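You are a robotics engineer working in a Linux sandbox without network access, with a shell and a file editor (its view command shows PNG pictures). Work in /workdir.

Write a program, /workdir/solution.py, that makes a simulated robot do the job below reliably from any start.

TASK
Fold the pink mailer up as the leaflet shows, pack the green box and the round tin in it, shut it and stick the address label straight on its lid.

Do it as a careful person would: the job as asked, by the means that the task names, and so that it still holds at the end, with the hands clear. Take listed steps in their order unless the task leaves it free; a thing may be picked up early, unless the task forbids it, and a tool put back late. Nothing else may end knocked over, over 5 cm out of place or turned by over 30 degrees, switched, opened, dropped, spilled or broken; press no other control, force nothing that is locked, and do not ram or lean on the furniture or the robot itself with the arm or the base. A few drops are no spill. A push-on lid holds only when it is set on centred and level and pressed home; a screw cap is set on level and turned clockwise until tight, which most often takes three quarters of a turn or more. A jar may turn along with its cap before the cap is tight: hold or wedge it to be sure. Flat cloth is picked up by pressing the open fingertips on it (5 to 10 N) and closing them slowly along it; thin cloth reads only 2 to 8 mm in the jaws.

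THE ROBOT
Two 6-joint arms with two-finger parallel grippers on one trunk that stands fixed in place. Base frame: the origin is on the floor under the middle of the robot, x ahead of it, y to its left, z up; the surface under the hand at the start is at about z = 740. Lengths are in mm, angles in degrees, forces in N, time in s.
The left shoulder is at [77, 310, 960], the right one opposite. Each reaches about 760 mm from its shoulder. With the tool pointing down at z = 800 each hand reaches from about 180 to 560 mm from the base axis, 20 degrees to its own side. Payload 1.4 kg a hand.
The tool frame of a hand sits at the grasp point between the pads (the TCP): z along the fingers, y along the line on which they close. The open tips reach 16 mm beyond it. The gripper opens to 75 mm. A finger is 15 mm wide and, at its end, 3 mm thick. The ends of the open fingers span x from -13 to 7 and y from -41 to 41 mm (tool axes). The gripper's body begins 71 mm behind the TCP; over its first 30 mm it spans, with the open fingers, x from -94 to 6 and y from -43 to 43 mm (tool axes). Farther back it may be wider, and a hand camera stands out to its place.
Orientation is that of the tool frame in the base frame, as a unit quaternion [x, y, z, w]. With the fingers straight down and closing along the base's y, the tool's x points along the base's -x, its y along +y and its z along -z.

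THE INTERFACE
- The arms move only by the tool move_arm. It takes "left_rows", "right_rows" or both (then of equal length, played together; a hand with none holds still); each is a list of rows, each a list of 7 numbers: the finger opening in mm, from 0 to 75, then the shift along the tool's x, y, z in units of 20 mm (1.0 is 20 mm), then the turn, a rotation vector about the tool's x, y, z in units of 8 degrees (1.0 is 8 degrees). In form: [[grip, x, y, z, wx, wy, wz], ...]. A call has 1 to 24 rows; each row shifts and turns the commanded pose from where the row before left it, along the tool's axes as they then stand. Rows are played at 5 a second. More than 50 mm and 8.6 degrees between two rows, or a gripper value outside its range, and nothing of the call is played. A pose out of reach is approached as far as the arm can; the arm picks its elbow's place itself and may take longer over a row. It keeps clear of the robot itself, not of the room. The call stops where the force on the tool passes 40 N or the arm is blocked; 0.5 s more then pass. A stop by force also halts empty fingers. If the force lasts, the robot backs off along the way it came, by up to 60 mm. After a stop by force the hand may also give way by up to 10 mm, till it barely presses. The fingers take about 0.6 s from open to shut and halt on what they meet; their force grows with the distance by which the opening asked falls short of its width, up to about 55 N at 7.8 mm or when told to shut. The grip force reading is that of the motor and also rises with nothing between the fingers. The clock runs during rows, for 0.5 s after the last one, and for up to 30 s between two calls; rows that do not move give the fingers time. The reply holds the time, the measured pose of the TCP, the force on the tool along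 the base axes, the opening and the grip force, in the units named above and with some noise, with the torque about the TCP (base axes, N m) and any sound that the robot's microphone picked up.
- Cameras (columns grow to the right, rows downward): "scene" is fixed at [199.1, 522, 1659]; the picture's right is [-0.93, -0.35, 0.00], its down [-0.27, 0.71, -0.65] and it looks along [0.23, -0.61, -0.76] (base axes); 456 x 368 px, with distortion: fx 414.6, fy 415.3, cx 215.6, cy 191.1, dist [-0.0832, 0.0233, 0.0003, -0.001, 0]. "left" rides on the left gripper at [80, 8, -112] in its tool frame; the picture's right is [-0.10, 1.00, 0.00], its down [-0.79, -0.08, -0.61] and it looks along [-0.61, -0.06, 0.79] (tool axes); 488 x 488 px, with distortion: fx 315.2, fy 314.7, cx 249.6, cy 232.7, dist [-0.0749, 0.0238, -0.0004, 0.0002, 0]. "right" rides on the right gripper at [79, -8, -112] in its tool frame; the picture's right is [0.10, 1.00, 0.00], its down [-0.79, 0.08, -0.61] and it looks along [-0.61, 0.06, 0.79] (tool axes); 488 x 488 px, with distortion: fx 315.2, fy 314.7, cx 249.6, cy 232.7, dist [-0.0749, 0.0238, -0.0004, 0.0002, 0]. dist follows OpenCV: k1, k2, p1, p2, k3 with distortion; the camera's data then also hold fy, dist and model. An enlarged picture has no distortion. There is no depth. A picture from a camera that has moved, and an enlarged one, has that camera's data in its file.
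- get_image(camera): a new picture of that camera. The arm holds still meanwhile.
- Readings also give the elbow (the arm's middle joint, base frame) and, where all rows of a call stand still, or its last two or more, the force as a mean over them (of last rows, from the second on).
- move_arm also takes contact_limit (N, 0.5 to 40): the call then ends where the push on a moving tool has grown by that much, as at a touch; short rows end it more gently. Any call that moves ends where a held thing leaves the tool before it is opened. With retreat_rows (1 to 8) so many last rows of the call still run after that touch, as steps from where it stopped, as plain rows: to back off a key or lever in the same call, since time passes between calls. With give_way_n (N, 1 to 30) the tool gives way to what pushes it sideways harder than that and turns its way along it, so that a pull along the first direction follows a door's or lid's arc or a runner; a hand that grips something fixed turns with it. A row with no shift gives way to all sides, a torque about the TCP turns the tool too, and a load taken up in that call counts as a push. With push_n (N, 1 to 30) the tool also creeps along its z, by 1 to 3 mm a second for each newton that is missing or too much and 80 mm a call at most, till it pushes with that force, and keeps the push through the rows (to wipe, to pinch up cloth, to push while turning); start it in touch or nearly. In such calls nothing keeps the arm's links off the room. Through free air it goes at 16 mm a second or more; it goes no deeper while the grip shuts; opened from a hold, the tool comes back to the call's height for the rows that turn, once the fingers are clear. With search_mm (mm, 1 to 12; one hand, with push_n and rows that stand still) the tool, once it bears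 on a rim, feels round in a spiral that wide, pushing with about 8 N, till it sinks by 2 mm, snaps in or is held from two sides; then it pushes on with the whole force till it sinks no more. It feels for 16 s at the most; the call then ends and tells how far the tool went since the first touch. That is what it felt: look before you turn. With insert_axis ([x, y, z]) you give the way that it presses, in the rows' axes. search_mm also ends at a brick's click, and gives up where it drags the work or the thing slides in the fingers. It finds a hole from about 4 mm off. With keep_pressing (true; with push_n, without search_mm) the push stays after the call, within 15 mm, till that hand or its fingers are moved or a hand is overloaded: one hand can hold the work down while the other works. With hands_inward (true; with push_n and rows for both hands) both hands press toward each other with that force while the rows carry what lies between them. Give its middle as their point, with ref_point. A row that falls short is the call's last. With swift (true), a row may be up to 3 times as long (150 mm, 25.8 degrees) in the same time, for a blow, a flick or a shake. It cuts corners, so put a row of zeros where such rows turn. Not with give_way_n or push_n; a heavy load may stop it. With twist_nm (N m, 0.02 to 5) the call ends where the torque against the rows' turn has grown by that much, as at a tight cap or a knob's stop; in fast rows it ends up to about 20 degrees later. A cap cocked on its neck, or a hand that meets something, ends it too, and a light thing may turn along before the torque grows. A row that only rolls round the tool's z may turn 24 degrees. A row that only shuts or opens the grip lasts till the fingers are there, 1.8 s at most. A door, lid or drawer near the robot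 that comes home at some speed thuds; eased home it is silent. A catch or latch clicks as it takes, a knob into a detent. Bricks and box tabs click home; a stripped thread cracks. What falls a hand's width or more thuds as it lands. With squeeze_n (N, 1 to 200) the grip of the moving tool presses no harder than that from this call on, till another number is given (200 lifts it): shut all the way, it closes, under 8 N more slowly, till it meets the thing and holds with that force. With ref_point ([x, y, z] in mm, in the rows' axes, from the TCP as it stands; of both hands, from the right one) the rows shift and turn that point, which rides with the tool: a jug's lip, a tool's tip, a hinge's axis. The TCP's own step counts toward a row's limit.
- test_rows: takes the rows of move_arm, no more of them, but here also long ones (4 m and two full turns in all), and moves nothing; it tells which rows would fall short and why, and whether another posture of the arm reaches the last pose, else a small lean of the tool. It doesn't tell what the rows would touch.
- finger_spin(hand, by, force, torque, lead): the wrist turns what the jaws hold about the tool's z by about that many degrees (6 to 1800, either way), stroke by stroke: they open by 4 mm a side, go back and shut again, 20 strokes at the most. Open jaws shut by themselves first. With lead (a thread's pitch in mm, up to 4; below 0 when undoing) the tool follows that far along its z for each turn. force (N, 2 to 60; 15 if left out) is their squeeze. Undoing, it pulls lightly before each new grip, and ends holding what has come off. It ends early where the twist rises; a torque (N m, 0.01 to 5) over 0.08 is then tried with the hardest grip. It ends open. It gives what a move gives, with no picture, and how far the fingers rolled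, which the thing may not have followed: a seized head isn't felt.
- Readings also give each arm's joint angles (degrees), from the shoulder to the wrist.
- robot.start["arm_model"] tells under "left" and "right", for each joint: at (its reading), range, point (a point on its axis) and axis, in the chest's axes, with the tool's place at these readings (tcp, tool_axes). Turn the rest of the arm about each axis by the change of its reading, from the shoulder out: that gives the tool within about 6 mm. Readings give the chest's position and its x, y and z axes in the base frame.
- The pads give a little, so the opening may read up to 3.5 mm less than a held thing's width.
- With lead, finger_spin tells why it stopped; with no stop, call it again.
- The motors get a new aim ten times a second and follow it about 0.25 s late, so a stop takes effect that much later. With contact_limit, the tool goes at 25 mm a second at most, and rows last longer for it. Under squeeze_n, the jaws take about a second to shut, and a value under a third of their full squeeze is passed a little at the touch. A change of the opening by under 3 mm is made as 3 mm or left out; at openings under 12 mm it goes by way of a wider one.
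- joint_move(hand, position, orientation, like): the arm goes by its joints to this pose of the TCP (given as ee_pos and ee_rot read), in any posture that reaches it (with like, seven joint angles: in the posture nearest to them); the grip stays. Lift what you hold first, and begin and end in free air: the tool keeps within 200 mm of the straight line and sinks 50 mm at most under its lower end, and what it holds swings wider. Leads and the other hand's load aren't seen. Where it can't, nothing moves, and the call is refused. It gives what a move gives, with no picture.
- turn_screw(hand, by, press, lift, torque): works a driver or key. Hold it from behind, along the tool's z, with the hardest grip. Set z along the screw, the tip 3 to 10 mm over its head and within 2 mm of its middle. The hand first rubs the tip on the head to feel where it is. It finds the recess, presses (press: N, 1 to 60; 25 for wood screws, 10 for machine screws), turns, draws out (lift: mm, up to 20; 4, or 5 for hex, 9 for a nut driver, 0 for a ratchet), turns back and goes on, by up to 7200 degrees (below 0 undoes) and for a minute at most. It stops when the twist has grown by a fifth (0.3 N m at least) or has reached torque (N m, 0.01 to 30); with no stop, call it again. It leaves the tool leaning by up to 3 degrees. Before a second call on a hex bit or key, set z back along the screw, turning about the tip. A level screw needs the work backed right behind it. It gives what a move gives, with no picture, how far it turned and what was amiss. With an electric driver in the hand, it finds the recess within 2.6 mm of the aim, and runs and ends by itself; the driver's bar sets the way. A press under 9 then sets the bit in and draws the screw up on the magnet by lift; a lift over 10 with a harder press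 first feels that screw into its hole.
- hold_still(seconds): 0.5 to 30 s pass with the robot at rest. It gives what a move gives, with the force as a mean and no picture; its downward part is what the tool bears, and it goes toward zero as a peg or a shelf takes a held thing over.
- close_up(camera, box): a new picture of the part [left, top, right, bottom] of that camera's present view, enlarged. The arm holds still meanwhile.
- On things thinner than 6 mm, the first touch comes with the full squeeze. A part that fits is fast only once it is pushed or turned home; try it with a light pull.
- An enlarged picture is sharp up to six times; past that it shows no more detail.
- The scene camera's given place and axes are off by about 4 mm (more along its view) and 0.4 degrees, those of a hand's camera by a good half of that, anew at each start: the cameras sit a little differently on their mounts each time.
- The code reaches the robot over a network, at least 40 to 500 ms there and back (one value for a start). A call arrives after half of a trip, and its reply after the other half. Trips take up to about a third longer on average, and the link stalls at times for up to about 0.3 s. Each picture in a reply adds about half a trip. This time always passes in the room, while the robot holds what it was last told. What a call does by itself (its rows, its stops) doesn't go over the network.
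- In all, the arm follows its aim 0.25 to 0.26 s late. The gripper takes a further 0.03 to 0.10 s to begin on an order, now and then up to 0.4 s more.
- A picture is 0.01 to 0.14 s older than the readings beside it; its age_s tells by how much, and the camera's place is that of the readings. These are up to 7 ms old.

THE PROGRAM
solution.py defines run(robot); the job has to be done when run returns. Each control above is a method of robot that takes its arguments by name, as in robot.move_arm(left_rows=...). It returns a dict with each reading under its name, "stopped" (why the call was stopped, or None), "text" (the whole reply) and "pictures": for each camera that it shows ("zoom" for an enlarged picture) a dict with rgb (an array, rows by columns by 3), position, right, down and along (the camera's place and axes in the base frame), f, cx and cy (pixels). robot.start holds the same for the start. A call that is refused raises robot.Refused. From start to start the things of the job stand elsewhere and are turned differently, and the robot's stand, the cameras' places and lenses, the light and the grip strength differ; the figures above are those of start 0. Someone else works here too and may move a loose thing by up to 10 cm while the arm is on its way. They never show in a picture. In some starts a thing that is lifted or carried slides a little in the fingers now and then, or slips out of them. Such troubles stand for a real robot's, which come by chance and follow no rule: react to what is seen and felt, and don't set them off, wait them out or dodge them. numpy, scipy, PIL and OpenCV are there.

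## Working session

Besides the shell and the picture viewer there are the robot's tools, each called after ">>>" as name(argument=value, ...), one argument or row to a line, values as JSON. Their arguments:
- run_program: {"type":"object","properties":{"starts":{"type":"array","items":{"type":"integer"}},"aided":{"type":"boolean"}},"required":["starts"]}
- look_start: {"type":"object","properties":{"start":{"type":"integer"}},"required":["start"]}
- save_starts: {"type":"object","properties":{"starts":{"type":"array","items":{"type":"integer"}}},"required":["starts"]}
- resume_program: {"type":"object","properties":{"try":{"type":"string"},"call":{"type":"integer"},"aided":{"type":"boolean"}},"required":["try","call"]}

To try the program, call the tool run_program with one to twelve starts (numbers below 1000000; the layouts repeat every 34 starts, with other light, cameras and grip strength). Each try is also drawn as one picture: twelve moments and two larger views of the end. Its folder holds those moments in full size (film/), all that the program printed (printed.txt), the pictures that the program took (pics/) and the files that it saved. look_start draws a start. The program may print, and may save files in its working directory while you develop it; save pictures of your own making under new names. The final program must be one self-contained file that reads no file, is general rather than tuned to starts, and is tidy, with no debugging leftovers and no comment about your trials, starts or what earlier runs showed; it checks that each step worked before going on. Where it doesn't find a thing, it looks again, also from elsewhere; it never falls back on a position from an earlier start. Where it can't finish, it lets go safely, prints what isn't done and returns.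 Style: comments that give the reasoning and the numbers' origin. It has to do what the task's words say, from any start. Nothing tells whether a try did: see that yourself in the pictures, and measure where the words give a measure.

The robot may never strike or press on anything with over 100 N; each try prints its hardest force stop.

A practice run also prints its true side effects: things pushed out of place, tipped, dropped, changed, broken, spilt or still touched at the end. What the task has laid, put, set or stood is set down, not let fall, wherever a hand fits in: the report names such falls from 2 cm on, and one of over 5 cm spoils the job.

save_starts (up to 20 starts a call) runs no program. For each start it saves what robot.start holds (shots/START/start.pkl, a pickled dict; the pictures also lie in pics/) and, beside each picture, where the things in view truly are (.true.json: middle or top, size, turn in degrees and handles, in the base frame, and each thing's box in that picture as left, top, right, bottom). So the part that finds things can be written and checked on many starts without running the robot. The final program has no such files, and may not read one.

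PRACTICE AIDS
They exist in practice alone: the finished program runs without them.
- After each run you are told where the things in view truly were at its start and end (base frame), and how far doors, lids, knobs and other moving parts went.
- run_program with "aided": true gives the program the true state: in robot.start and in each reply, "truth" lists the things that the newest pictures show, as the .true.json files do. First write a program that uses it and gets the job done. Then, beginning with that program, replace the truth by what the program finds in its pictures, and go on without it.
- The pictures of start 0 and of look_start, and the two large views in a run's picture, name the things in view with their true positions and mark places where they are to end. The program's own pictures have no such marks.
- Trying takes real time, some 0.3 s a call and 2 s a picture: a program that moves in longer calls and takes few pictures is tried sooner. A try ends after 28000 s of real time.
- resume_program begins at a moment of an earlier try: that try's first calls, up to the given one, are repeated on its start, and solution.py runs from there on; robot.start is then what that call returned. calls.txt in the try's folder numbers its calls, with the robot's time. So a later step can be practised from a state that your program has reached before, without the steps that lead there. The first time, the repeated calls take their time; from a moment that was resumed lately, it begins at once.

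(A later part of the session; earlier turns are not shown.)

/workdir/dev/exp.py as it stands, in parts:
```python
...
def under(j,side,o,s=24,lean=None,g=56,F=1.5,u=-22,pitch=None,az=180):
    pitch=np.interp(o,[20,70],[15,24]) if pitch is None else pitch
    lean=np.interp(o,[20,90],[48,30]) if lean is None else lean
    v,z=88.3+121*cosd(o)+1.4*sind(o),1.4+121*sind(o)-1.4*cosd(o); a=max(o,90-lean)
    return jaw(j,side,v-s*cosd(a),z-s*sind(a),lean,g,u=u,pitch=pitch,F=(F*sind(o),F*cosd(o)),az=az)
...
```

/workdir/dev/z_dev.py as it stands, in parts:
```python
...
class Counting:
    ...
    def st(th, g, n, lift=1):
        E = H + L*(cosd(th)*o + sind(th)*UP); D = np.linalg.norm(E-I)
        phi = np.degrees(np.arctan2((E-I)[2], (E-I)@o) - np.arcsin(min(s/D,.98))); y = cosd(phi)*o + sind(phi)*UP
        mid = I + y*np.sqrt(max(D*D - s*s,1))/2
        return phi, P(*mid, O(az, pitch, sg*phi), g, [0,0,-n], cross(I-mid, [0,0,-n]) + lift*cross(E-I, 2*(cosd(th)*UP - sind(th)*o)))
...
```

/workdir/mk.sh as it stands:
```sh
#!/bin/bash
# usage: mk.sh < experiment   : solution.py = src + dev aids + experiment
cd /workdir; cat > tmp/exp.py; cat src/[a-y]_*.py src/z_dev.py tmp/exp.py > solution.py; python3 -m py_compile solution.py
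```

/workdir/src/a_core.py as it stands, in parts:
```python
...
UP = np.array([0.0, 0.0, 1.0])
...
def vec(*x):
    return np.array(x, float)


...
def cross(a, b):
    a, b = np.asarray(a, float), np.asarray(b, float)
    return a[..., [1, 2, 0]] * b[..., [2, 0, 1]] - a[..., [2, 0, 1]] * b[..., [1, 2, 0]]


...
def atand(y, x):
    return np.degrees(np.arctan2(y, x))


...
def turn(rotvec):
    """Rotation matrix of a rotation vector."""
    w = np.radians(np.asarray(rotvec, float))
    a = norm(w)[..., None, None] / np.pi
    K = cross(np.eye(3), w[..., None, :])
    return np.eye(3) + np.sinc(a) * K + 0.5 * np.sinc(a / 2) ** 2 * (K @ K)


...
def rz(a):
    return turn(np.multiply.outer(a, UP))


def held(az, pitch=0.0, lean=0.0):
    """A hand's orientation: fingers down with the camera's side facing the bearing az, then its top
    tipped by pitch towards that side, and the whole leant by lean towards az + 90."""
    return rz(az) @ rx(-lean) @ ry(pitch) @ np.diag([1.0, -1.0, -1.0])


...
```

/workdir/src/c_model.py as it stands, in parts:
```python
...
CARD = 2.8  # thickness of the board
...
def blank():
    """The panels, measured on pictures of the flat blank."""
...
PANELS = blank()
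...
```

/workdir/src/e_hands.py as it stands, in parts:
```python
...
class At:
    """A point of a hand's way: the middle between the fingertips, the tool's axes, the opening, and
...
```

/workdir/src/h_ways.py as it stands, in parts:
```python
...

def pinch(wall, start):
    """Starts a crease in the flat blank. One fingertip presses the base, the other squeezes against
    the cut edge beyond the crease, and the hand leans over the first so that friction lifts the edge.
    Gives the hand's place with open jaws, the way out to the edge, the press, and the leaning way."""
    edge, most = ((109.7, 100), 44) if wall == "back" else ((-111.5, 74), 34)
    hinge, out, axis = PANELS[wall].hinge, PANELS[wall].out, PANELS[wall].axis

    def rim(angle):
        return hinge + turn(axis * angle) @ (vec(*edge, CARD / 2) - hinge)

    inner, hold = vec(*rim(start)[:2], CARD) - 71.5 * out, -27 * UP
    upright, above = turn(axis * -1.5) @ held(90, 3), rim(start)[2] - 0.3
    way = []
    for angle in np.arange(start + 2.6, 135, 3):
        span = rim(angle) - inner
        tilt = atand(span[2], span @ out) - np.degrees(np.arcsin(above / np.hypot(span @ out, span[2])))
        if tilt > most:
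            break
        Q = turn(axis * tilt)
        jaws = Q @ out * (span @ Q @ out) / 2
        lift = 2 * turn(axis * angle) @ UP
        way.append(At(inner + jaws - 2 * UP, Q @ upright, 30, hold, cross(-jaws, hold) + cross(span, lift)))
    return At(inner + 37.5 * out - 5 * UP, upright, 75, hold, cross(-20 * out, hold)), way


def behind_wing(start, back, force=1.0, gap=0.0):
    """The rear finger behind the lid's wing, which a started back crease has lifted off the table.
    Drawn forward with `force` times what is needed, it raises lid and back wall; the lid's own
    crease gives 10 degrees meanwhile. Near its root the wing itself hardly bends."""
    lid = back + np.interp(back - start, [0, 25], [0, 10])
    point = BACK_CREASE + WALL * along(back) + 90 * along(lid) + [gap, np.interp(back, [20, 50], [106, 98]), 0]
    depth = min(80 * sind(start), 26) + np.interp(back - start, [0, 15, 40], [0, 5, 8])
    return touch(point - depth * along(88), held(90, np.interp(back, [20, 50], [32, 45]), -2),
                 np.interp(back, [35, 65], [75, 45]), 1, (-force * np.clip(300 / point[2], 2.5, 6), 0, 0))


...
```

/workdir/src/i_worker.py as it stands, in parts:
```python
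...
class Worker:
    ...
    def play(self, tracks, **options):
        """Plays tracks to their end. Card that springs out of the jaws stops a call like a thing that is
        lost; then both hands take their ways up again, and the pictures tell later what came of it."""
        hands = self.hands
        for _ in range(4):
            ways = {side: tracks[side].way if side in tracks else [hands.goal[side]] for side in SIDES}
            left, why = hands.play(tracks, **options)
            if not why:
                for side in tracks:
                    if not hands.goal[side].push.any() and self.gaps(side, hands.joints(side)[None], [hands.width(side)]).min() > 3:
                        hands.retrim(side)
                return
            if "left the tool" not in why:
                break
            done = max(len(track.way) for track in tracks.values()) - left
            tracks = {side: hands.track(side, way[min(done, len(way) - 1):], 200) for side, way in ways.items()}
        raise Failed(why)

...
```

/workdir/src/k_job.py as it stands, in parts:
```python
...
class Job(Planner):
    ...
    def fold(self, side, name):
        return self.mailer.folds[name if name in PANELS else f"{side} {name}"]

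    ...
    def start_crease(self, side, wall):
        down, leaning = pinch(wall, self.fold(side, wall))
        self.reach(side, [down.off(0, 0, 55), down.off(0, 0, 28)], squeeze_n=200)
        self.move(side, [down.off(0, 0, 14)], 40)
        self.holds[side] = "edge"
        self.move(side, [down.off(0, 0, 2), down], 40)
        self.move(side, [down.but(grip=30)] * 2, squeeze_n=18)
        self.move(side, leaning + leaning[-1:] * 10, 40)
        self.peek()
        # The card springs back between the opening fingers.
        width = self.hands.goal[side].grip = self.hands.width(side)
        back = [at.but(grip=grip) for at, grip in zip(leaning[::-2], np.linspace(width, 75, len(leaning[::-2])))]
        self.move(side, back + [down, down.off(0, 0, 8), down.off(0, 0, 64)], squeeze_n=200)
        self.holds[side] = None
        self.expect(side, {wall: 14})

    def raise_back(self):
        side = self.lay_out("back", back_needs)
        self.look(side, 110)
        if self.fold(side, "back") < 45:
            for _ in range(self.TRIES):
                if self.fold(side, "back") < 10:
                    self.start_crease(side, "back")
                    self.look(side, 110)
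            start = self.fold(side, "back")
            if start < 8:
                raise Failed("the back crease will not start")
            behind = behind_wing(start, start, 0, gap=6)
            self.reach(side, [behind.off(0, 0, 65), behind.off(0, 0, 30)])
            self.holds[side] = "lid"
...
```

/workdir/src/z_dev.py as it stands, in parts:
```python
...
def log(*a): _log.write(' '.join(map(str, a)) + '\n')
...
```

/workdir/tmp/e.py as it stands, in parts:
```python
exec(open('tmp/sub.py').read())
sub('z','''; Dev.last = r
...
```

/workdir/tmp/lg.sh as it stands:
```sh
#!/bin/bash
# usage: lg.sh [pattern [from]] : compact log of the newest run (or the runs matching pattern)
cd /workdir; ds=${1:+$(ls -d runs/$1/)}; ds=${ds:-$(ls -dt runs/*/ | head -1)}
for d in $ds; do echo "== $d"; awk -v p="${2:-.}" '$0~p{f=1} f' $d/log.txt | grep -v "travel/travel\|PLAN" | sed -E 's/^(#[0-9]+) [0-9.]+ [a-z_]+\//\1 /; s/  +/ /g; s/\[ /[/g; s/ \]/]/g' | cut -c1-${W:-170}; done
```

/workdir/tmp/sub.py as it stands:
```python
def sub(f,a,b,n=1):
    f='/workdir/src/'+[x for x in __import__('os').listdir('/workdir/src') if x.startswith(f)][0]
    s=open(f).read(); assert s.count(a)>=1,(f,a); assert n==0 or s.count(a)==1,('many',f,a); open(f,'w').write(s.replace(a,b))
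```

```bash
cd /workdir; python3 - <<'E'
exec(open('tmp/sub.py').read())
s=open('src/h_ways.py').read()
a=s.index('def pinch('); b=s.index('def behind_wing')
s=s[:a]+'''def pinch(wall, start):
    """Starts a crease in the flat blank. One fingertip presses the base, the other squeezes against
    the cut edge beyond the crease, and the hand leans over the first so that friction lifts the edge.
    The back wall's only free edge is its ear's. That bends up, so the hand is skewed to bite with the
    finger's outer corner, which the rising edge cannot slip under.
    Gives the hand's place with open jaws, and the leaning way."""
    edge, skew, wide, most = ((109.5, 99), 13, 70, 44) if wall == "back" else ((-111.5, 74), 0, 71.5, 34)
    hinge, out, axis = PANELS[wall].hinge, PANELS[wall].out, PANELS[wall].axis

    def rim(angle):
        return hinge + turn(axis * angle) @ (vec(*edge, CARD / 2) - hinge)

    across = rz(skew) @ out
    inner, hold = vec(*rim(start)[:2], CARD) - wide * across, -26 * UP
    upright, above = turn(axis * -1.5) @ held(90 + skew, 3), rim(start)[2] - 0.3
    way = []
    for angle in np.arange(start + 2.6, 135, 3.5):
        span = rim(angle) - inner
        tilt = atand(span[2], span @ out) - np.degrees(np.arcsin(above / np.hypot(span @ out, span[2])))
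        if tilt > most:
            break
        Q = turn(axis * tilt)
        jaws = Q @ across * (span @ Q @ across) / 2
        lift = 2 * turn(axis * angle) @ UP
        way.append(At(inner + jaws - 2 * UP, Q @ upright, 30, hold, cross(-jaws, hold) + cross(span, lift)))
    return At(inner + 37.5 * across - 5 * UP, upright, 75, hold, cross(-20 * across, hold)), way


'''+s[b:]
open('src/h_ways.py','w').write(s)
sub('k','squeeze_n=18','squeeze_n=14')
E
echo "def run(robot): dev_run(robot, upto=2, extra=True, tries=1)" | ./mk.sh
```

```text
(no output)
```

>>> resume_program(
  try="080_start48",
  call=56,
  aided=true,
)

```text
start 48: the program ran to its end; ended at 112 s after 29 calls; force stops 0; side effects: none; picture: runs/088_start48/film.png
truly, at the start (base frame, mm): pink mailer middle [321.0, -39.0, 741.0], turned -86.0 degrees; green box middle [361.0, 203.0, 749.0], turned -12.0 degrees; pink mailer inside top [325.0, -39.0, 743.0], turned -86.0 degrees; round tin middle [466.0, 218.0, 748.0], turned 32.0 degrees; address label middle [453.0, -302.0, 815.0], turned -99.0 degrees; pink mailer left inner wall middle [307.0, 142.0, 741.0], turned to 0.0 degrees (shut 90.0, open 0.0); pink mailer left wall top middle [309.0, 110.0, 741.0], turned to 0.0 degrees (shut 90.0, open 0.0); pink mailer left outer wall middle [312.0, 78.0, 741.0], turned to -0.0 degrees (shut 90.0, open 0.0); pink mailer left back ear middle [394.0, 75.0, 741.0], turned to 0.0 degrees (shut 90.0, open 0.0); pink mailer front wall middle [238.0, -45.0, 741.0], turned to 0.0 degrees (shut 90.0, open 0.0); pink mailer right front ear middle [248.0, -154.0, 741.0], turned to -0.0 degrees (shut 90.0, open 0.0); pink mailer left front ear middle [231.0, 63.0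, 741.0], turned to -0.0 degrees (shut 90.0, open 0.0); pink mailer left lid wing middle [478.0, 71.0, 741.0], turned to 0.0 degrees (shut 90.0, open 0.0); pink mailer right outer wall middle [330.0, -156.0, 741.0], turned to -0.0 degrees (shut 90.0, open 0.0); pink mailer right wall top middle [332.0, -189.0, 741.0], turned to 0.0 degrees (shut 90.0, open 0.0); earth block middle [480.0, 358.0, 760.0], turned -90.0 degrees
truly, at the end (base frame, mm): pink mailer middle [338.0, -44.0, 742.0], turned -87.0 degrees; green box middle [361.0, 203.0, 749.0], turned -12.0 degrees; pink mailer inside top [342.0, -44.0, 743.0], turned -87.0 degrees; round tin middle [466.0, 218.0, 748.0], turned 32.0 degrees; address label middle [453.0, -302.0, 815.0], turned -99.0 degrees; pink mailer right inner wall middle [346.0, -226.0, 742.0], turned to -0.0 degrees (shut 90.0, open 0.0); pink mailer right wall top middle [345.0, -194.0, 742.0], turned to -0.0 degrees (shut 90.0, open 0.0); pink mailer right front ear middle [261.0, -157.0, 742.0], turned to 0.0 degrees (shut 90.0, open 0.0); pink mailer right outer wall middle [343.0, -162.0, 742.0], turned to 0.0 degrees (shut 90.0, open 0.0); pink mailer left front ear middle [251.0, 60.0, 742.0], turned to 0.0 degrees (shut 90.0, open 0.0); label feeder middle [496.0, -309.0, 777.0], turned -99.0 degrees; pink mailer left outer wall middle [332.0, 73.0, 742.0], turned to 0.0 degrees (shut 90.0, open 0.0); pink mailer left wall top middle [331.0, 105.0, 742.0], turned to 0.0 degrees (shut 90.0, open 0.0); pink mailer left inner wall middle [329.0, 137.0, 742.0], turned to -0.0 degrees (shut 90.0, open 0.0); pink mailer right back ear middle [424.0, -149.0, 745.0], turned to 0.0 degrees (shut 90.0, open 0.0); pink mailer front wall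 middle [255.0, -48.0, 742.0], turned to 0.1 degrees (shut 90.0, open 0.0)
truly, parts that move: pink mailer left inner wall turns from 90 (shut) to 0 (open) degrees: 0 at the start, 0 to 0 on the way, -0 at the end; pink mailer left wall top turns from 90 (shut) to 0 (open) degrees: 0 at the start, 0 to 0 on the way, 0 at the end; pink mailer left outer wall turns from 90 (shut) to 0 (open) degrees: -0 at the start, -0 to 0.1 on the way, 0 at the end; pink mailer left back ear turns from 90 (shut) to 0 (open) degrees: 0 at the start, 0 to 9.1 on the way, 9.1 at the end; pink mailer front wall turns from 90 (shut) to 0 (open) degrees: 0 at the start, 0 to 0.1 on the way, 0.1 at the end; pink mailer right front ear turns from 90 (shut) to 0 (open) degrees: -0 at the start, -0 to -0 on the way, 0 at the end; pink mailer left front ear turns from 90 (shut) to 0 (open) degrees: -0 at the start, -0 to -0 on the way, 0 at the end; pink mailer left lid wing turns from 90 (shut) to 0 (open) degrees: 0 at the start, -1.5 to 0 on the way, -1.5 at the end
raising the back wall: the back crease will not start
FAILED raising the back wall
```

```bash
cd /workdir; tmp/lg.sh "" start_crease
```

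```text
== runs/088_start48/
#68 start_crease L2 at [76.7 92.1 25.9] d [-1.1 0.4 0.1] r [0. 0.1 -0.] F [1.2 0.2 1.4] 
#69 start_crease L2 at [77.6 91.5 12.7] d [-0.2 -0.2 0.9] r [-0.1 -0. -0.] F [4.9 -4.4 -0.4] 
#70 start_crease L13 at [74.9 93.8 -1.] d [-2.9 2.2 1.2] r [-0.1 1.1 0.] F [1.3 -0.9 26.] 
#71 start_crease L2 at [74.4 92.3 -0.8] d [-3.5 0.6 1.4] r [-0.3 0.9 -0.1] F [0.9 -0.9 27.6] w 71.4 
#73 start_crease L26 at [57.1 90.6 10.4] d [-7. 0.1 -12.2] r [-0.3 2.4 -1.1] F [0.5 -0.9 19.2] w 28.1 
#74 >> [336.8 -49. 2.1] tilt 0 B=7 Lbe=9
#75 start_crease L23 at [84.1 94.6 63.9] d [6.3 2.9 2.1] r [0.4 -0.6 -0.1] F [0.5 -0.4 -1.6] 
#79 LOOK l true [336.8 -49. 2.1] tilt 0 B=7 lid=-1 Lbe=9 | moved [0. 0. -1.] | err [0. 0. 1.] {'B': 7, 'Lbe': -9} 0.0s
 PRINT raising the back wall: the back crease will not start
#80 let_go R15 at [-22.8 -120.9 80.7] d [1.4 1.6 3.] r [0.3 -0.6 0.3] F [5.2 -1.4 -1.5] 
#85 LOOK l true [337.8 -48. 3.1] tilt 0 B=7 lid=-1 Lbe=9 | moved [1. 1. 1.] | err [-1. -1. -1.] {} 0.0s
===== FAILED raising the back wall
 PRINT FAILED raising the back wall
```

```bash
cd /workdir; python3 - <<'E'
exec(open('tmp/sub.py').read())
sub('k','''            for _ in range(self.TRIES):
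                if self.fold(side, "back") < 10:''','''            for _ in range(4):
                if self.fold(side, "back") < 10:''')
sub('k','''        for _ in range(self.TRIES):
            if self.fold(side, "front") < 9:''','''        for _ in range(4):
            if self.fold(side, "front") < 9:''')
E
echo "def run(robot): dev_run(robot, upto=2, extra=True, tries=1)" | ./mk.sh
cat > tmp/st.sh <<'E'
#!/bin/bash
# usage: st.sh pattern : only the looks, peeks and notes of these runs
cd /workdir; for d in $(ls -d runs/$1/); do echo "== $d"; awk -v p="${2:-.}" '$0~p{f=1} f' $d/log.txt | grep -E ">>|LOOK|=====|PRINT|!|Error|FIND|SLIDE" | sed -E 's/  +/ /g; s/\[ /[/g; s/ \]/]/g; s/ tilt 0//; s/\| err.*//; s/>> \[[^]]*\]/>>/' | cut -c1-${W:-170}; done
E
chmod +x tmp/st.sh
```

```text
(no output)
```

>>> run_program(
  starts=[48,39,62,43],
  aided=true,
)

```text
start 48: the program ran to its end; ended at 181 s after 120 calls; force stops 1, the hardest at 40 N; side effects: none; picture: runs/089_start48/film.png
truly, at the start (base frame, mm): pink mailer middle [321.0, -39.0, 741.0], turned -86.0 degrees; green box middle [361.0, 203.0, 749.0], turned -12.0 degrees; pink mailer inside top [325.0, -39.0, 743.0], turned -86.0 degrees; round tin middle [466.0, 218.0, 748.0], turned 32.0 degrees; address label middle [453.0, -302.0, 815.0], turned -99.0 degrees; pink mailer left inner wall middle [307.0, 142.0, 741.0], turned to 0.0 degrees (shut 90.0, open 0.0); pink mailer left wall top middle [309.0, 110.0, 741.0], turned to 0.0 degrees (shut 90.0, open 0.0); pink mailer left outer wall middle [312.0, 78.0, 741.0], turned to -0.0 degrees (shut 90.0, open 0.0); pink mailer left back ear middle [394.0, 75.0, 741.0], turned to 0.0 degrees (shut 90.0, open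 0.0); pink mailer front wall middle [238.0, -45.0, 741.0], turned to 0.0 degrees (shut 90.0, open 0.0); pink mailer right front ear middle [248.0, -154.0, 741.0], turned to -0.0 degrees (shut 90.0, open 0.0); pink mailer left front ear middle [231.0, 63.0, 741.0], turned to -0.0 degrees (shut 90.0, open 0.0); pink mailer left lid wing middle [478.0, 71.0, 741.0], turned to 0.0 degrees (shut 90.0, open 0.0); pink mailer right outer wall middle [330.0, -156.0, 741.0], turned to -0.0 degrees (shut 90.0, open 0.0); pink mailer right wall top middle [332.0, -189.0, 741.0], turned to 0.0 degrees (shut 90.0, open 0.0); earth block middle [480.0, 358.0, 760.0], turned -90.0 degrees
truly, at the end (base frame, mm): pink mailer middle [330.0, -49.0, 741.0], turned -84.0 degrees; green box middle [361.0, 203.0, 749.0], turned -12.0 degrees; pink mailer inside top [334.0, -48.0, 743.0], turned -84.0 degrees; round tin middle [466.0, 218.0, 748.0], turned 32.0 degrees; address label middle [453.0, -302.0, 815.0], turned -99.0 degrees; pink mailer right inner wall middle [350.0, -229.0, 743.0], turned to -0.0 degrees (shut 90.0, open 0.0); pink mailer right wall top middle [347.0, -197.0, 742.0], turned to -0.0 degrees (shut 90.0, open 0.0); pink mailer right front ear middle [261.0, -166.0, 742.0], turned to 1.3 degrees (shut 90.0, open 0.0); pink mailer right outer wall middle [343.0, -165.0, 742.0], turned to 0.7 degrees (shut 90.0, open 0.0); pink mailer left front ear middle [236.0, 50.0, 742.0], turned to 0.1 degrees (shut 90.0, open 0.0); pink mailer left outer wall middle [316.0, 68.0, 742.0], turned to 0.0 degrees (shut 90.0, open 0.0); pink mailer left wall top middle [313.0, 100.0, 742.0], turned to -0.0 degrees (shut 90.0, open 0.0); label feeder middle [496.0, -309.0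, 777.0], turned -99.0 degrees; pink mailer left inner wall middle [309.0, 132.0, 742.0], turned to -0.0 degrees (shut 90.0, open 0.0); pink mailer right back ear middle [422.0, -147.0, 747.0], turned to 0.0 degrees (shut 90.0, open 0.0); pink mailer left back ear middle [397.0, 68.0, 753.0], turned to 14.2 degrees (shut 90.0, open 0.0)
truly, parts that move: pink mailer left inner wall turns from 90 (shut) to 0 (open) degrees: 0 at the start, 0 to 0 on the way, -0 at the end; pink mailer left wall top turns from 90 (shut) to 0 (open) degrees: 0 at the start, 0 to 0 on the way, -0 at the end; pink mailer left outer wall turns from 90 (shut) to 0 (open) degrees: -0 at the start, -0 to 0.1 on the way, 0 at the end; pink mailer left back ear turns from 90 (shut) to 0 (open) degrees: 0 at the start, 0 to 31.1 on the way, 14.2 at the end; pink mailer front wall turns from 90 (shut) to 0 (open) degrees: 0 at the start, 0 to 0.2 on the way, 0.2 at the end; pink mailer right front ear turns from 90 (shut) to 0 (open) degrees: -0 at the start, -0 to 1.3 on the way, 1.3 at the end; pink mailer left front ear turns from 90 (shut) to 0 (open) degrees: -0 at the start, -0 to 0.1 on the way, 0.1 at the end; pink mailer left lid wing turns from 90 (shut) to 0 (open) degrees: 0 at the start, -1.5 to 0 on the way, -1.3 at the end
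raising the back wall: stopped in row 1 (left hand): the force on the tool passed its limit at 40 N (the readings are from after the stop); the commanded pose is now the measured one
FAILED raising the back wall

start 39: the program ran to its end; ended at 230 s after 142 calls; force stops 0; side effects: none; picture: runs/089_start39/film.png
truly, at the start (base frame, mm): pink mailer middle [338.0, -79.0, 741.0], turned -88.0 degrees; green box middle [502.0, 187.0, 749.0], turned -137.0 degrees; pink mailer inside top [342.0, -79.0, 743.0], turned -88.0 degrees; round tin middle [325.0, 218.0, 748.0], turned -100.0 degrees; address label middle [443.0, -295.0, 815.0], turned -103.0 degrees; pink mailer left inner wall middle [331.0, 102.0, 741.0], turned to 0.0 degrees (shut 90.0, open 0.0); pink mailer left wall top middle [332.0, 70.0, 741.0], turned to 0.0 degrees (shut 90.0, open 0.0); pink mailer front wall middle [255.0, -82.0, 741.0], turned to 0.0 degrees (shut 90.0, open 0.0); pink mailer right outer wall middle [342.0, -197.0, 741.0], turned to -0.0 degrees (shut 90.0, open 0.0); pink mailer right front ear middle [260.0, -191.0, 741.0], turned to -0.0 degrees (shut 90.0, open 0.0); pink mailer left outer wall middle [333.0, 38.0, 741.0], turned to -0.0 degrees (shut 90.0, open 0.0); pink mailer right wall top middle [343.0, -229.0, 741.0], turned to 0.0 degrees (shut 90.0, open 0.0); pink mailer back wall middle [421.0, -76.0, 741.0], turned to -0.0 degrees (shut 90.0, open 0.0); pink mailer right back ear middle [423.0, -185.0, 741.0], turned to 0.0 degrees (shut 90.0, open 0.0); pink mailer left front ear middle [252.0, 26.0, 741.0], turned to -0.0 degrees (shut 90.0, open 0.0); pink mailer right inner wall middle [344.0, -261.0, 741.0], turned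 to 0.0 degrees (shut 90.0, open 0.0)
truly, at the end (base frame, mm): pink mailer middle [284.0, -71.0, 741.0], turned -63.0 degrees; green box middle [502.0, 187.0, 749.0], turned -137.0 degrees; pink mailer inside top [287.0, -70.0, 743.0], turned -63.0 degrees; round tin middle [325.0, 218.0, 748.0], turned -100.0 degrees; address label middle [443.0, -295.0, 815.0], turned -103.0 degrees; pink mailer tuck flap middle [405.0, -10.0, 908.0], turned to 1.5 degrees (shut 90.0, open 0.0); pink mailer left lid wing middle [338.0, 66.0, 835.0], turned to -0.7 degrees (shut 90.0, open 0.0); pink mailer lid middle [382.0, -22.0, 834.0], turned to 22.2 degrees (shut 90.0, open 0.0); pink mailer left back ear middle [297.0, 57.0, 764.0], turned to 8.4 degrees (shut 90.0, open 0.0); pink mailer right inner wall middle [365.0, -234.0, 742.0], turned to 0.0 degrees (shut 90.0, open 0.0); pink mailer right front ear middle [259.0, -205.0, 742.0], turned to 1.1 degrees (shut 90.0, open 0.0); pink mailer back wall middle [349.0, -38.0, 763.0], turned to 48.3 degrees (shut 90.0, open 0.0); pink mailer right lid wing middle [426.0, -109.0, 835.0], turned to -0.0 degrees (shut 90.0, open 0.0); pink mailer right wall top middle [351.0, -205.0, 742.0], turned to 0.1 degrees (shut 90.0, open 0.0); pink mailer right outer wall middle [336.0, -176.0, 742.0], turned to 0.1 degrees (shut 90.0, open 0.0); pink mailer left outer wall middle [231.0, 34.0, 742.0], turned to 0.0 degrees (shut 90.0, open 0.0)
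truly, parts that move: pink mailer left inner wall turns from 90 (shut) to 0 (open) degrees: 0 at the start, -0.1 to 0 on the way, -0 at the end; pink mailer left wall top turns from 90 (shut) to 0 (open) degrees: 0 at the start, 0 to 0.1 on the way, 0.1 at the end; pink mailer front wall turns from 90 (shut) to 0 (open) degrees: 0 at the start, 0 to 2.4 on the way, 1.5 at the end; pink mailer right outer wall turns from 90 (shut) to 0 (open) degrees: -0 at the start, -0 to 1.7 on the way, 0.1 at the end; pink mailer right front ear turns from 90 (shut) to 0 (open) degrees: -0 at the start, -0 to 1.3 on the way, 1.1 at the end; pink mailer left outer wall turns from 90 (shut) to 0 (open) degrees: -0 at the start, -0 to 0.6 on the way, 0 at the end; pink mailer right wall top turns from 90 (shut) to 0 (open) degrees: 0 at the start, 0 to 0.1 on the way, 0.1 at the end; pink mailer back wall turns from 90 (shut) to 0 (open) degrees: -0 at the start, -0 to 95.8 on the way, 48.3 at the end
raising the back wall: stopped in row 14 (left hand): the arm was blocked; the commanded pose is now the measured one
FAILED raising the back wall

start 62: the program ran to its end; ended at 84 s after 61 calls; force stops 0; side effects: none; picture: runs/089_start62/film.png
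truly, at the start (base frame, mm): pink mailer middle [358.0, -22.0, 741.0], turned -59.0 degrees; green box middle [560.0, 218.0, 749.0], turned 161.0 degrees; pink mailer inside top [362.0, -20.0, 743.0], turned -59.0 degrees; round tin middle [510.0, 322.0, 748.0], turned -63.0 degrees; address label middle [539.0, -182.0, 815.0], turned -86.0 degrees; pink mailer front wall middle [287.0, -64.0, 741.0], turned to 0.0 degrees (shut 90.0, open 0.0); pink mailer right front ear middle [344.0, -157.0, 741.0], turned to -0.0 degrees (shut 90.0, open 0.0); pink mailer right outer wall middle [419.0, -122.0, 741.0], turned to -0.0 degrees (shut 90.0, open 0.0); pink mailer right wall top middle [435.0, -150.0, 741.0], turned to 0.0 degrees (shut 90.0, open 0.0); pink mailer left front ear middle [232.0, 29.0, 741.0], turned to -0.0 degrees (shut 90.0, open 0.0); green lead middle [285.0, 528.0, 743.0]; pink mailer back wall middle [429.0, 21.0, 741.0], turned to -0.0 degrees (shut 90.0, open 0.0); pink mailer right inner wall middle [452.0, -177.0, 741.0], turned to 0.0 degrees (shut 90.0, open 0.0); pink mailer right back ear middle [484.0, -73.0, 741.0], turned to 0.0 degrees (shut 90.0, open 0.0); pink mailer left outer wall middle [298.0, 79.0, 741.0], turned to -0.0 degrees (shut 90.0, open 0.0); blue lead middle [365.0, 528.0, 743.0]
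truly, at the end (base frame, mm): pink mailer middle [358.0, -22.0, 741.0], turned -59.0 degrees; green box middle [560.0, 218.0, 749.0], turned 161.0 degrees; pink mailer inside top [362.0, -20.0, 743.0], turned -59.0 degrees; address label middle [539.0, -182.0, 815.0], turned -86.0 degrees; pink mailer left wall top middle [281.0, 107.0, 741.0], turned to 0.0 degrees (shut 90.0, open 0.0); pink mailer left outer wall middle [298.0, 79.0, 741.0], turned to -0.0 degrees (shut 90.0, open 0.0); pink mailer left inner wall middle [265.0, 134.0, 741.0], turned to 0.0 degrees (shut 90.0, open 0.0); pink mailer left back ear middle [372.0, 113.0, 741.0], turned to 0.0 degrees (shut 90.0, open 0.0); pink mailer left front ear middle [232.0, 29.0, 741.0], turned to -0.0 degrees (shut 90.0, open 0.0); pink mailer left lid wing middle [449.0, 147.0, 741.0], turned to 0.0 degrees (shut 90.0, open 0.0); pink mailer back wall middle [429.0, 21.0, 741.0], turned to -0.0 degrees (shut 90.0, open 0.0); pink mailer right front ear middle [344.0, -157.0, 741.0], turned to -0.0 degrees (shut 90.0, open 0.0); pink mailer front wall middle [287.0, -64.0, 741.0], turned to 0.0 degrees (shut 90.0, open 0.0); pink mailer right inner wall middle [452.0, -177.0, 741.0], turned to 0.0 degrees (shut 90.0, open 0.0); pink mailer right wall top middle [435.0, -150.0, 741.0], turned to 0.0 degrees (shut 90.0, open 0.0); pink mailer lid middle [499.0, 63.0, 741.0], turned to -0.0 degrees (shut 90.0, open 0.0)
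truly, parts that move: pink mailer front wall turns from 90 (shut) to 0 (open) degrees: 0 at the start, 0 to 0 on the way, 0 at the end; pink mailer right front ear turns from 90 (shut) to 0 (open) degrees: -0 at the start, -0 to -0 on the way, -0 at the end; pink mailer right outer wall turns from 90 (shut) to 0 (open) degrees: -0 at the start, -0 to -0 on the way, -0 at the end; pink mailer right wall top turns from 90 (shut) to 0 (open) degrees: 0 at the start, 0 to 0 on the way, 0 at the end; pink mailer left front ear turns from 90 (shut) to 0 (open) degrees: -0 at the start, -0 to -0 on the way, -0 at the end; pink mailer back wall turns from 90 (shut) to 0 (open) degrees: -0 at the start, -0 to -0 on the way, -0 at the end; pink mailer right inner wall turns from 90 (shut) to 0 (open) degrees: 0 at the start, 0 to 0 on the way, 0 at the end; pink mailer right back ear turns from 90 (shut) to 0 (open) degrees: 0 at the start, 0 to 0 on the way, 0 at the end
raising the back wall: the right hand has no free way to [ 373. -115.  807.]
FAILED raising the back wall

start 43: the program ran to its end; ended at 128 s after 81 calls; force stops 1, the hardest at 40 N; side effects: none; picture: runs/089_start43/film.png
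truly, at the start (base frame, mm): pink mailer middle [269.0, 58.0, 741.0], turned -79.0 degrees; green box middle [513.0, 304.0, 749.0], turned -47.0 degrees; pink mailer inside top [273.0, 58.0, 743.0], turned -79.0 degrees; round tin middle [415.0, 272.0, 748.0], turned 115.0 degrees; address label middle [431.0, -188.0, 815.0], turned -107.0 degrees; pink mailer right outer wall middle [292.0, -58.0, 741.0], turned to -0.0 degrees (shut 90.0, open 0.0); pink mailer right wall top middle [298.0, -89.0, 741.0], turned to 0.0 degrees (shut 90.0, open 0.0); pink mailer right front ear middle [210.0, -65.0, 741.0], turned to -0.0 degrees (shut 90.0, open 0.0); pink mailer right inner wall middle [304.0, -120.0, 741.0], turned to 0.0 degrees (shut 90.0, open 0.0); pink mailer right back ear middle [370.0, -33.0, 741.0], turned to 0.0 degrees (shut 90.0, open 0.0); pink mailer front wall middle [188.0, 42.0, 741.0], turned to 0.0 degrees (shut 90.0, open 0.0); pink mailer left inner wall middle [234.0, 236.0, 741.0], turned to 0.0 degrees (shut 90.0, open 0.0); pink mailer left wall top middle [240.0, 205.0, 741.0], turned to 0.0 degrees (shut 90.0, open 0.0); pink mailer left back ear middle [328.0, 180.0, 741.0], turned to 0.0 degrees (shut 90.0, open 0.0); pink mailer back wall middle [350.0, 74.0, 741.0], turned to -0.0 degrees (shut 90.0, open 0.0); pink mailer left outer wall middle [246.0, 173.0, 741.0], turned to -0.0 degrees (shut 90.0, open 0.0)
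truly, at the end (base frame, mm): pink mailer middle [290.0, 55.0, 741.0], turned -79.0 degrees; green box middle [513.0, 304.0, 749.0], turned -47.0 degrees; pink mailer inside top [294.0, 56.0, 743.0], turned -79.0 degrees; round tin middle [415.0, 272.0, 748.0], turned 115.0 degrees; address label middle [431.0, -188.0, 815.0], turned -107.0 degrees; pink mailer right inner wall middle [326.0, -123.0, 742.0], turned to -0.0 degrees (shut 90.0, open 0.0); pink mailer right wall top middle [320.0, -92.0, 742.0], turned to 0.0 degrees (shut 90.0, open 0.0); pink mailer right front ear middle [231.0, -67.0, 742.0], turned to 0.1 degrees (shut 90.0, open 0.0); pink mailer right outer wall middle [313.0, -60.0, 742.0], turned to 0.0 degrees (shut 90.0, open 0.0); pink mailer left wall top middle [260.0, 202.0, 742.0], turned to 0.0 degrees (shut 90.0, open 0.0); pink mailer left outer wall middle [267.0, 171.0, 742.0], turned to 0.5 degrees (shut 90.0, open 0.0); pink mailer left inner wall middle [254.0, 233.0, 742.0], turned to 0.0 degrees (shut 90.0, open 0.0); pink mailer left front ear middle [188.0, 146.0, 742.0], turned to 0.0 degrees (shut 90.0, open 0.0); label feeder middle [472.0, -201.0, 777.0], turned -107.0 degrees; pink mailer right back ear middle [391.0, -35.0, 742.0], turned to 0.0 degrees (shut 90.0, open 0.0); pink mailer left back ear middle [348.0, 178.0, 742.0], turned to 0.0 degrees (shut 90.0, open 0.0)
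truly, parts that move: pink mailer right outer wall turns from 90 (shut) to 0 (open) degrees: -0 at the start, -0 to -0 on the way, 0 at the end; pink mailer right wall top turns from 90 (shut) to 0 (open) degrees: 0 at the start, 0 to 0 on the way, 0 at the end; pink mailer right front ear turns from 90 (shut) to 0 (open) degrees: -0 at the start, -0 to 0.1 on the way, 0.1 at the end; pink mailer right inner wall turns from 90 (shut) to 0 (open) degrees: 0 at the start, 0 to 0 on the way, -0 at the end; pink mailer right back ear turns from 90 (shut) to 0 (open) degrees: 0 at the start, 0 to 0 on the way, 0 at the end; pink mailer front wall turns from 90 (shut) to 0 (open) degrees: 0 at the start, 0 to 0 on the way, 0 at the end; pink mailer left inner wall turns from 90 (shut) to 0 (open) degrees: 0 at the start, 0 to 0 on the way, 0 at the end; pink mailer left wall top turns from 90 (shut) to 0 (open) degrees: 0 at the start, 0 to 0 on the way, 0 at the end
raising the back wall: stopped in row 1 (left hand): the force on the tool passed its limit at 40 N (the readings are from after the stop); the commanded pose is now the measured one
FAILED raising the back wall
```

```bash
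cd /workdir; tmp/st.sh '089*'
```

```text
== runs/089_start39/
#57 67.2 ===== ck0 @56 raising the back wall
#65 LOOK l true [323.5 -71.7 2.8] | moved [0. 0. 0.] 
#73 >> Lbe=1
#78 LOOK l true [323.5 -71.7 2.8] Lbe=1 | moved [0. 0. 0.] 
#86 >> Lbe=1
#91 LOOK l true [323.5 -71.7 2.8] Lbe=1 | moved [0. 0. 0.] 
#99 >> B=9 Lbe=9
#104 LOOK l true [321.5 -71.8 3.8] B=8 lid=-1 Lbe=9 | moved [-2. -0. 1.] 
#112 >> B=49 lid=-1 Lbe=22 Lw=-2
#117 LOOK l true [320.5 -70.8 4.8] B=10 lid=-1 Lbe=22 Lw=-2 | moved [-1. 1. 1.] 
#121 >> B=10 lid=-1 Lbe=8 Lw=-1
#123 >> B=76 lid=10 Lbe=8 Lw=7
#128 >> B=91 lid=6 Lbe=8 Lw=1 Rfe=1 Ro=1
#133 >> B=74 lid=11 Lbe=8 Lw=1 Rfe=1 Ro=1
 ! stopped in row 14 (left hand): the arm was blocked; the commanded pose is now the measured one
 PRINT raising the back wall: stopped in row 14 (left hand): the arm was blocked; the commanded pose is now the measured one
#142 LOOK l true [269.4 -64.5 27.8] B=48 lid=22 tuck=2 Lbe=8 Lw=-1 Rfe=1 | moved [-92.6 10.5 31.8] 
===== FAILED raising the back wall
 PRINT FAILED raising the back wall
== runs/089_start43/
#57 86.3 ===== ck0 @56 raising the back wall
#67 LOOK l true [305.3 63. 6.9] | moved [-18.9 6.6 7.] 
 ! stopped in row 1 (left hand): the force on the tool passed its limit at 40 N (the readings are from after the stop); the commanded pose is now the measured one
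 PRINT raising the back wall: stopped in row 1 (left hand): the force on the tool passed its limit at 40 N (the readings are from after the stop); the commanded pose is n
#81 LOOK l true [295.3 56. 10.9] | moved [-10. -7. 4.] 
===== FAILED raising the back wall
 PRINT FAILED raising the back wall
== runs/089_start48/
#57 64.5 ===== ck0 @56 raising the back wall
#67 LOOK l true [336.2 -49.3 3.] | moved [-9.3 5.8 3.] 
#75 >> 
#80 LOOK l true [337.2 -49.3 3.] | moved [1. 0. 0.] 
#88 >> B=2 Lbe=4
#93 LOOK l true [337.2 -49.3 3.] B=2 Lbe=4 | moved [0. 0. 0.] 
#101 >> B=37 Lbe=31 Lw=-1
#106 LOOK l true [337.2 -49.3 3.] B=9 lid=-1 Lbe=31 Lw=-1 | moved [0. 0. 0.] 
 ! stopped in row 1 (left hand): the force on the tool passed its limit at 40 N (the readings are from after the stop); the commanded pose is now the measured one
 PRINT raising the back wall: stopped in row 1 (left hand): the force on the tool passed its limit at 40 N (the readings are from after the stop); the commanded pose is n
#120 LOOK l true [330.2 -53.3 6.] B=9 lid=-1 Lbe=14 Lw=-1 Rfe=1 Ro=1 | moved [-7. -4. 3.] 
===== FAILED raising the back wall
 PRINT FAILED raising the back wall
== runs/089_start62/
#57 78.5 ===== ck0 @56 raising the back wall
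 ! travel: the right hand has no free way to [373. -115. 807.]
 PRINT raising the back wall: the right hand has no free way to [373. -115. 807.]
#61 LOOK l true [344.6 -15.5 31.9] | moved [0. 0. 0.] 
===== FAILED raising the back wall
 PRINT FAILED raising the back wall
```

```bash
cd /workdir; tmp/lg.sh '089*39' '^#10[5-9]' | head -40; tmp/lg.sh '089*43' 'ck0' | head -16; tmp/lg.sh '089*48' '^#9[4-9]' | head -12; grep "SURVEY\|PLAN" runs/089_start62/log.txt runs/089_start43/log.txt runs/089_start39/log.txt| cut -c1-250
```

```text
== runs/089_start39/
#106 start_crease L2 at [77.7 92.8 25.1] d [0.5 1.1 -0.7] r [0.3 0.2 0.] F [0.9 -1.9 1.1] 
#107 start_crease L2 at [75.4 91.8 11.4] d [-1.8 0.1 -0.4] r [-0. 0. -0.2] F [-3.9 4.6 2.2] 
#108 start_crease L13 at [73. 93.4 -5.1] d [-4.2 1.7 -2.9] r [0.5 0.9 -0.2] F [1.4 -1.8 24.5] 
#109 start_crease L2 at [71.4 94.1 -5.5] d [-5.9 2.4 -3.3] r [0.3 1.1 -0.1] F [1.7 -2.3 25.7] w 72.4 
#111 start_crease L26 at [62.8 94.1 13.7] d [-0.2 3.8 -8.] r [1.4 1.1 -1.9] F [4.6 -2.9 19.6] w 51.8 
#112 >> [320.5 -70.8 4.8] tilt 0 B=49 lid=-1 Lbe=22 Lw=-2
#113 start_crease L23 at [81.9 94.5 63.5] d [4.7 2.8 1.7] r [0.2 -0.6 0.1] F [4.1 -4. -1.2] 
#117 LOOK l true [320.5 -70.8 4.8] tilt 0 B=10 lid=-1 Lbe=22 Lw=-2 | moved [-1. 1. 1.] | err [1. -1. -1.] {'Lbe': -13} 0.0s
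#119 raise_back L2 at [167.4 106.3 44.] d [-0.3 0.3 -0.6] r [0.3 0.5 -0.1] F [-0.8 0.1 1.5] 
#120 raise_back L8 at [158.4 103.8 13.8] d [-3.3 -2.2 -0.9] r [-0.4 0.6 -0.2] F [11.3 -1.4 -1.] 
#121 >> [320.5 -70.8 4.8] tilt 0 B=10 lid=-1 Lbe=8 Lw=-1
#122 raise_back L19 at [47.7 101.6 126.6] d [-3.1 3.6 0.3] r [0.1 0.7 0.1] F [4.1 0.8 1.6] w 46.4 
#123 >> [320.5 -70.8 4.8] tilt 0 B=76 lid=10 Lbe=8 Lw=7
#124 haul L4 at [58.2 70.1 132.2] d [14.4 8.1 11.] r [0.3 -2.1 2.6] F [-1.8 12.5 5.5] w 46.4 
#125 haul L2 at [50.6 66.5 135.5] d [19.9 11.9 14.2] r [0.3 -3.2 3.6] F [4.6 9.8 7.] w 46.8 
#126 haul L1 at [23.8 47.2 133.5] d [-0. -2.9 12.2] r [-0.7 -2.1 -0.] F [0.7 -0.2 4.9] w 46.4 
#127 haul L2 at [25.5 47.2 128.7] d [-10.4 -11.9 7.4] r [-2.9 0.7 -2.6] F [-0.2 -0.6 0.1] w 46.4 
#128 >> [321.5 -71.8 3.8] tilt 0 B=91 lid=6 Lbe=8 Lw=1 Rfe=1 Ro=1
#129 raise_back L6 at [70.2 57.1 126.2] d [2.7 -4.9 5.6] r [-1.7 -1.3 -0.7] F [-0.9 0.1 0.6] w 2.2 
#130 raise_back L4 at [76.8 58.8 121.4] d [6.1 -3.2 1.2] r [-0.3 -2.7 -0.7] F [4.5 -3.8 8.2] w 2.2 
#131 let_go R15 at [-29.1 -118.2 79.4] d [0.2 1.5 1.7] r [0.3 -0.5 -0.] F [0.1 0.3 -2.2] 
#133 >> [321.5 -71.8 3.8] tilt 0 B=74 lid=11 Lbe=8 Lw=1 Rfe=1 Ro=1
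#134 shift L4 at [64.3 59.2 126.3] d [-0.2 -2.8 3.4] r [-1.4 -0.1 -0.5] F [0.9 -0.1 1.7] w 2.2 
#135 shift L6 at [59. 61.4 125.7] d [-5.4 -0.6 2.7] r [-0.7 1.8 -0.] F [-2.5 0.7 0.] w 2.2 
 ! stopped in row 14 (left hand): the arm was blocked; the commanded pose is now the measured one
#136 raise_back L14 at [-23. 54.7 109.7] d [14.9 -7.3 31.1] r [-2.4 -7.2 -0.5] F [0.9 -0.1 1.8] w 2.2 stopped in row 14 (left hand): the arm was blocked; the commanded po
 PRINT raising the back wall: stopped in row 14 (left hand): the arm was blocked; the commanded pose is now the measured one
#137 let_go L7 at [-79.1 119.7 133.3] d [-9.2 6.7 -19.6] r [3.3 4.8 0.2] F [3.9 -3.5 -4.7] w 36.4 
#142 LOOK l true [269.4 -64.5 27.8] tilt 0 B=48 lid=22 tuck=2 Lbe=8 Lw=-1 Rfe=1 | moved [-92.6 10.5 31.8] | err [92.6 -10.5 -31.8] {'B': 37, 'lid': -23, 'Lbe': 13} 0.0s
===== FAILED raising the back wall
 PRINT FAILED raising the back wall
== runs/089_start43/
#57 86.3 ===== ck0 @56 raising the back wall
#59 hold_base R3 at [-26.5 -64.8 21.3] d [1.5 1.2 2.1] r [0.1 -0.1 -0.2] F [2.7 1.6 0.3] 
#60 hold_base R5 at [-31.1 -68.5 4.9] d [-3.1 -2.5 -0.2] r [-0.6 0.3 0.1] F [-1.6 -1.6 12.8] 
#61 lay_out R2 at [-27.1 -69.8 5.1] d [0.9 -3.8 -0.] r [-0.8 -0.3 -0.4] F [-2.7 0.2 6.3] 
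#62 haul R3 at [4.9 -73.4 5.1] d [0.8 -1.3 -0.1] r [-0.4 -0.1 0.] F [-3.1 0.4 7.1] 
#63 lay_out R8 at [-39. -73.8 -1.8] d [-11. -7.8 -5.1] r [-1.8 1.6 0.5] F [-3.7 -2.2 28.8] 
#67 LOOK l true [305.3 63. 6.9] tilt 0 | moved [-18.9 6.6 7.] | err [18.9 -6.6 -7.] {} 0.0s
#69 start_crease L2 at [76.2 91.5 27.] d [-1.6 -0.2 1.2] r [0.1 0. -0.2] F [0.3 0.1 1.5] 
#70 start_crease L2 at [76.7 90.5 12.1] d [-1.1 -1.2 0.3] r [0.1 0. -0.3] F [2. -1.3 0.6] 
#71 start_crease L13 at [75. 90.7 1.3] d [-2.8 -1. 3.5] r [-0.5 0.7 -0.3] F [-0.9 1.2 31.2] 
 ! stopped in row 1 (left hand): the force on the tool passed its limit at 40 N (the readings are from after the stop); the commanded pose is now the measured one
#72 start_crease L2 at [71.4 95. 5.1] d [-6.4 3.3 7.3] r [0.5 1.7 -0.1] F [0.6 -1.8 0.] w 72.0 stopped in row 1 (left hand): the force on the tool passed its limit at 40 
 PRINT raising the back wall: stopped in row 1 (left hand): the force on the tool passed its limit at 40 N (the readings are from after the stop); the commanded pose is n
#73 let_go L7 at [77.3 95.4 97.9] d [2.3 -2.8 -2.1] r [-1. -0.9 0.1] F [-1. 0.1 -1.9] w 29.6 
#74 let_go R7 at [-32.6 -129.7 72.5] d [-6.1 -9.6 -9.4] r [-3.3 1.8 -1.] F [0.5 1. -2.6] 
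== runs/089_start48/
#95 start_crease L2 at [75.8 92.8 25.2] d [-2. 1.1 -0.6] r [0.1 0.3 0.1] F [-1.3 1.8 1.5] 
#96 start_crease L2 at [76.6 92.2 11.6] d [-1.3 0.5 -0.2] r [0.2 0.1 -0.] F [0.6 0.4 0.] 
#97 start_crease L13 at [75.7 92.9 -0.9] d [-2.2 1.2 1.3] r [-0.2 0.8 0.2] F [-0.2 0.4 29.1] 
#98 start_crease L2 at [74.1 92.2 -1.2] d [-3.7 0.5 1.] r [-0.2 0.8 0.1] F [0.5 -0.8 28.5] w 71.8 
#100 start_crease L26 at [69.3 92.5 19.] d [5.4 2. -3.5] r [-0.8 -0.3 0.2] F [6.1 -0.9 19.9] w 54.0 
#101 >> [337.2 -49.3 3.] tilt 0 B=37 Lbe=31 Lw=-1
#102 start_crease L23 at [82.2 95. 63.4] d [4.4 3.4 1.6] r [0.2 -0.7 -0.] F [-0.7 -0.1 -0.5] 
#106 LOOK l true [337.2 -49.3 3.] tilt 0 B=9 lid=-1 Lbe=31 Lw=-1 | moved [0. 0. 0.] | err [0. 0. 0.] {'B': 5, 'Lbe': -27} 0.0s
#108 start_crease L2 at [75.9 93.3 24.4] d [-1.3 1.6 -1.4] r [0.2 0.2 -0.] F [0. 0.9 1.4] 
#109 start_crease L2 at [77.2 92.2 12.6] d [0.1 0.5 0.8] r [0. 0. 0.1] F [-0.5 -0.8 0.8] 
#110 start_crease L13 at [75.6 92.1 -0.9] d [-1.5 0.4 1.3] r [-0.2 0.8 -0.] F [-1.1 1.7 26.8] 
runs/089_start62/log.txt:SURVEY [344.6 -15.5  31.9] gauge (array([358., -22.,  31.]), array([344.6, -15.5,  31.9])) edge 190.0 {'green box': (array([545.2, 228.3, 749. ]), -18), 'tin': (array([490.8, 331.6, 748.5]), -83), 'label': (array([ 529.4, -17
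runs/089_start62/log.txt:   PLAN [344.6 -15.5  31.9] -> [342.  -8.  12.] cost 3 () 0.3s
runs/089_start62/log.txt:   PLAN [344.6 -15.5  31.9] -> [338.  104.5 -12. ] cost 10 () 0.3s
runs/089_start43/log.txt:SURVEY [274.3  59.   10.9] gauge (array([269.,  58.,  11.]), array([274.3,  59. ,  10.9])) edge 190.0 {'green box': (array([522.7, 303.6, 749. ]), -48), 'tin': (array([421. , 272.3, 748.5]), -23), 'label': (array([ 434.8, -18
runs/089_start43/log.txt:   PLAN [274.3  59.   10.9] -> [320.  55.   0.] cost 3 () 0.3s
runs/089_start43/log.txt:   PLAN [274.3  59.   10.9] -> [320. 142.   0.] cost 111 () 0.3s
runs/089_start39/log.txt:SURVEY [323.5 -71.7   2.8] gauge (array([338., -79.,   2.]), array([323.5, -71.7,   2.8])) edge 160.0 {'green box': (array([486. , 197.8, 749. ]), 44), 'tin': (array([308. , 225.4, 748.5]), 10), 'label': (array([ 432.9, -286.
runs/089_start39/log.txt:   PLAN [323.5 -71.7   2.8] -> [323.5 -71.7   2.8] cost 0 () 0.0s
runs/089_start39/log.txt:   PLAN [323.5 -71.7   2.8] -> [342. -12.  12.] cost 23 () 0.3s
runs/089_start39/log.txt:   PLAN [320.5 -70.8   4.8] -> [362. -75.  -4.] cost 3 () 0.1s
```

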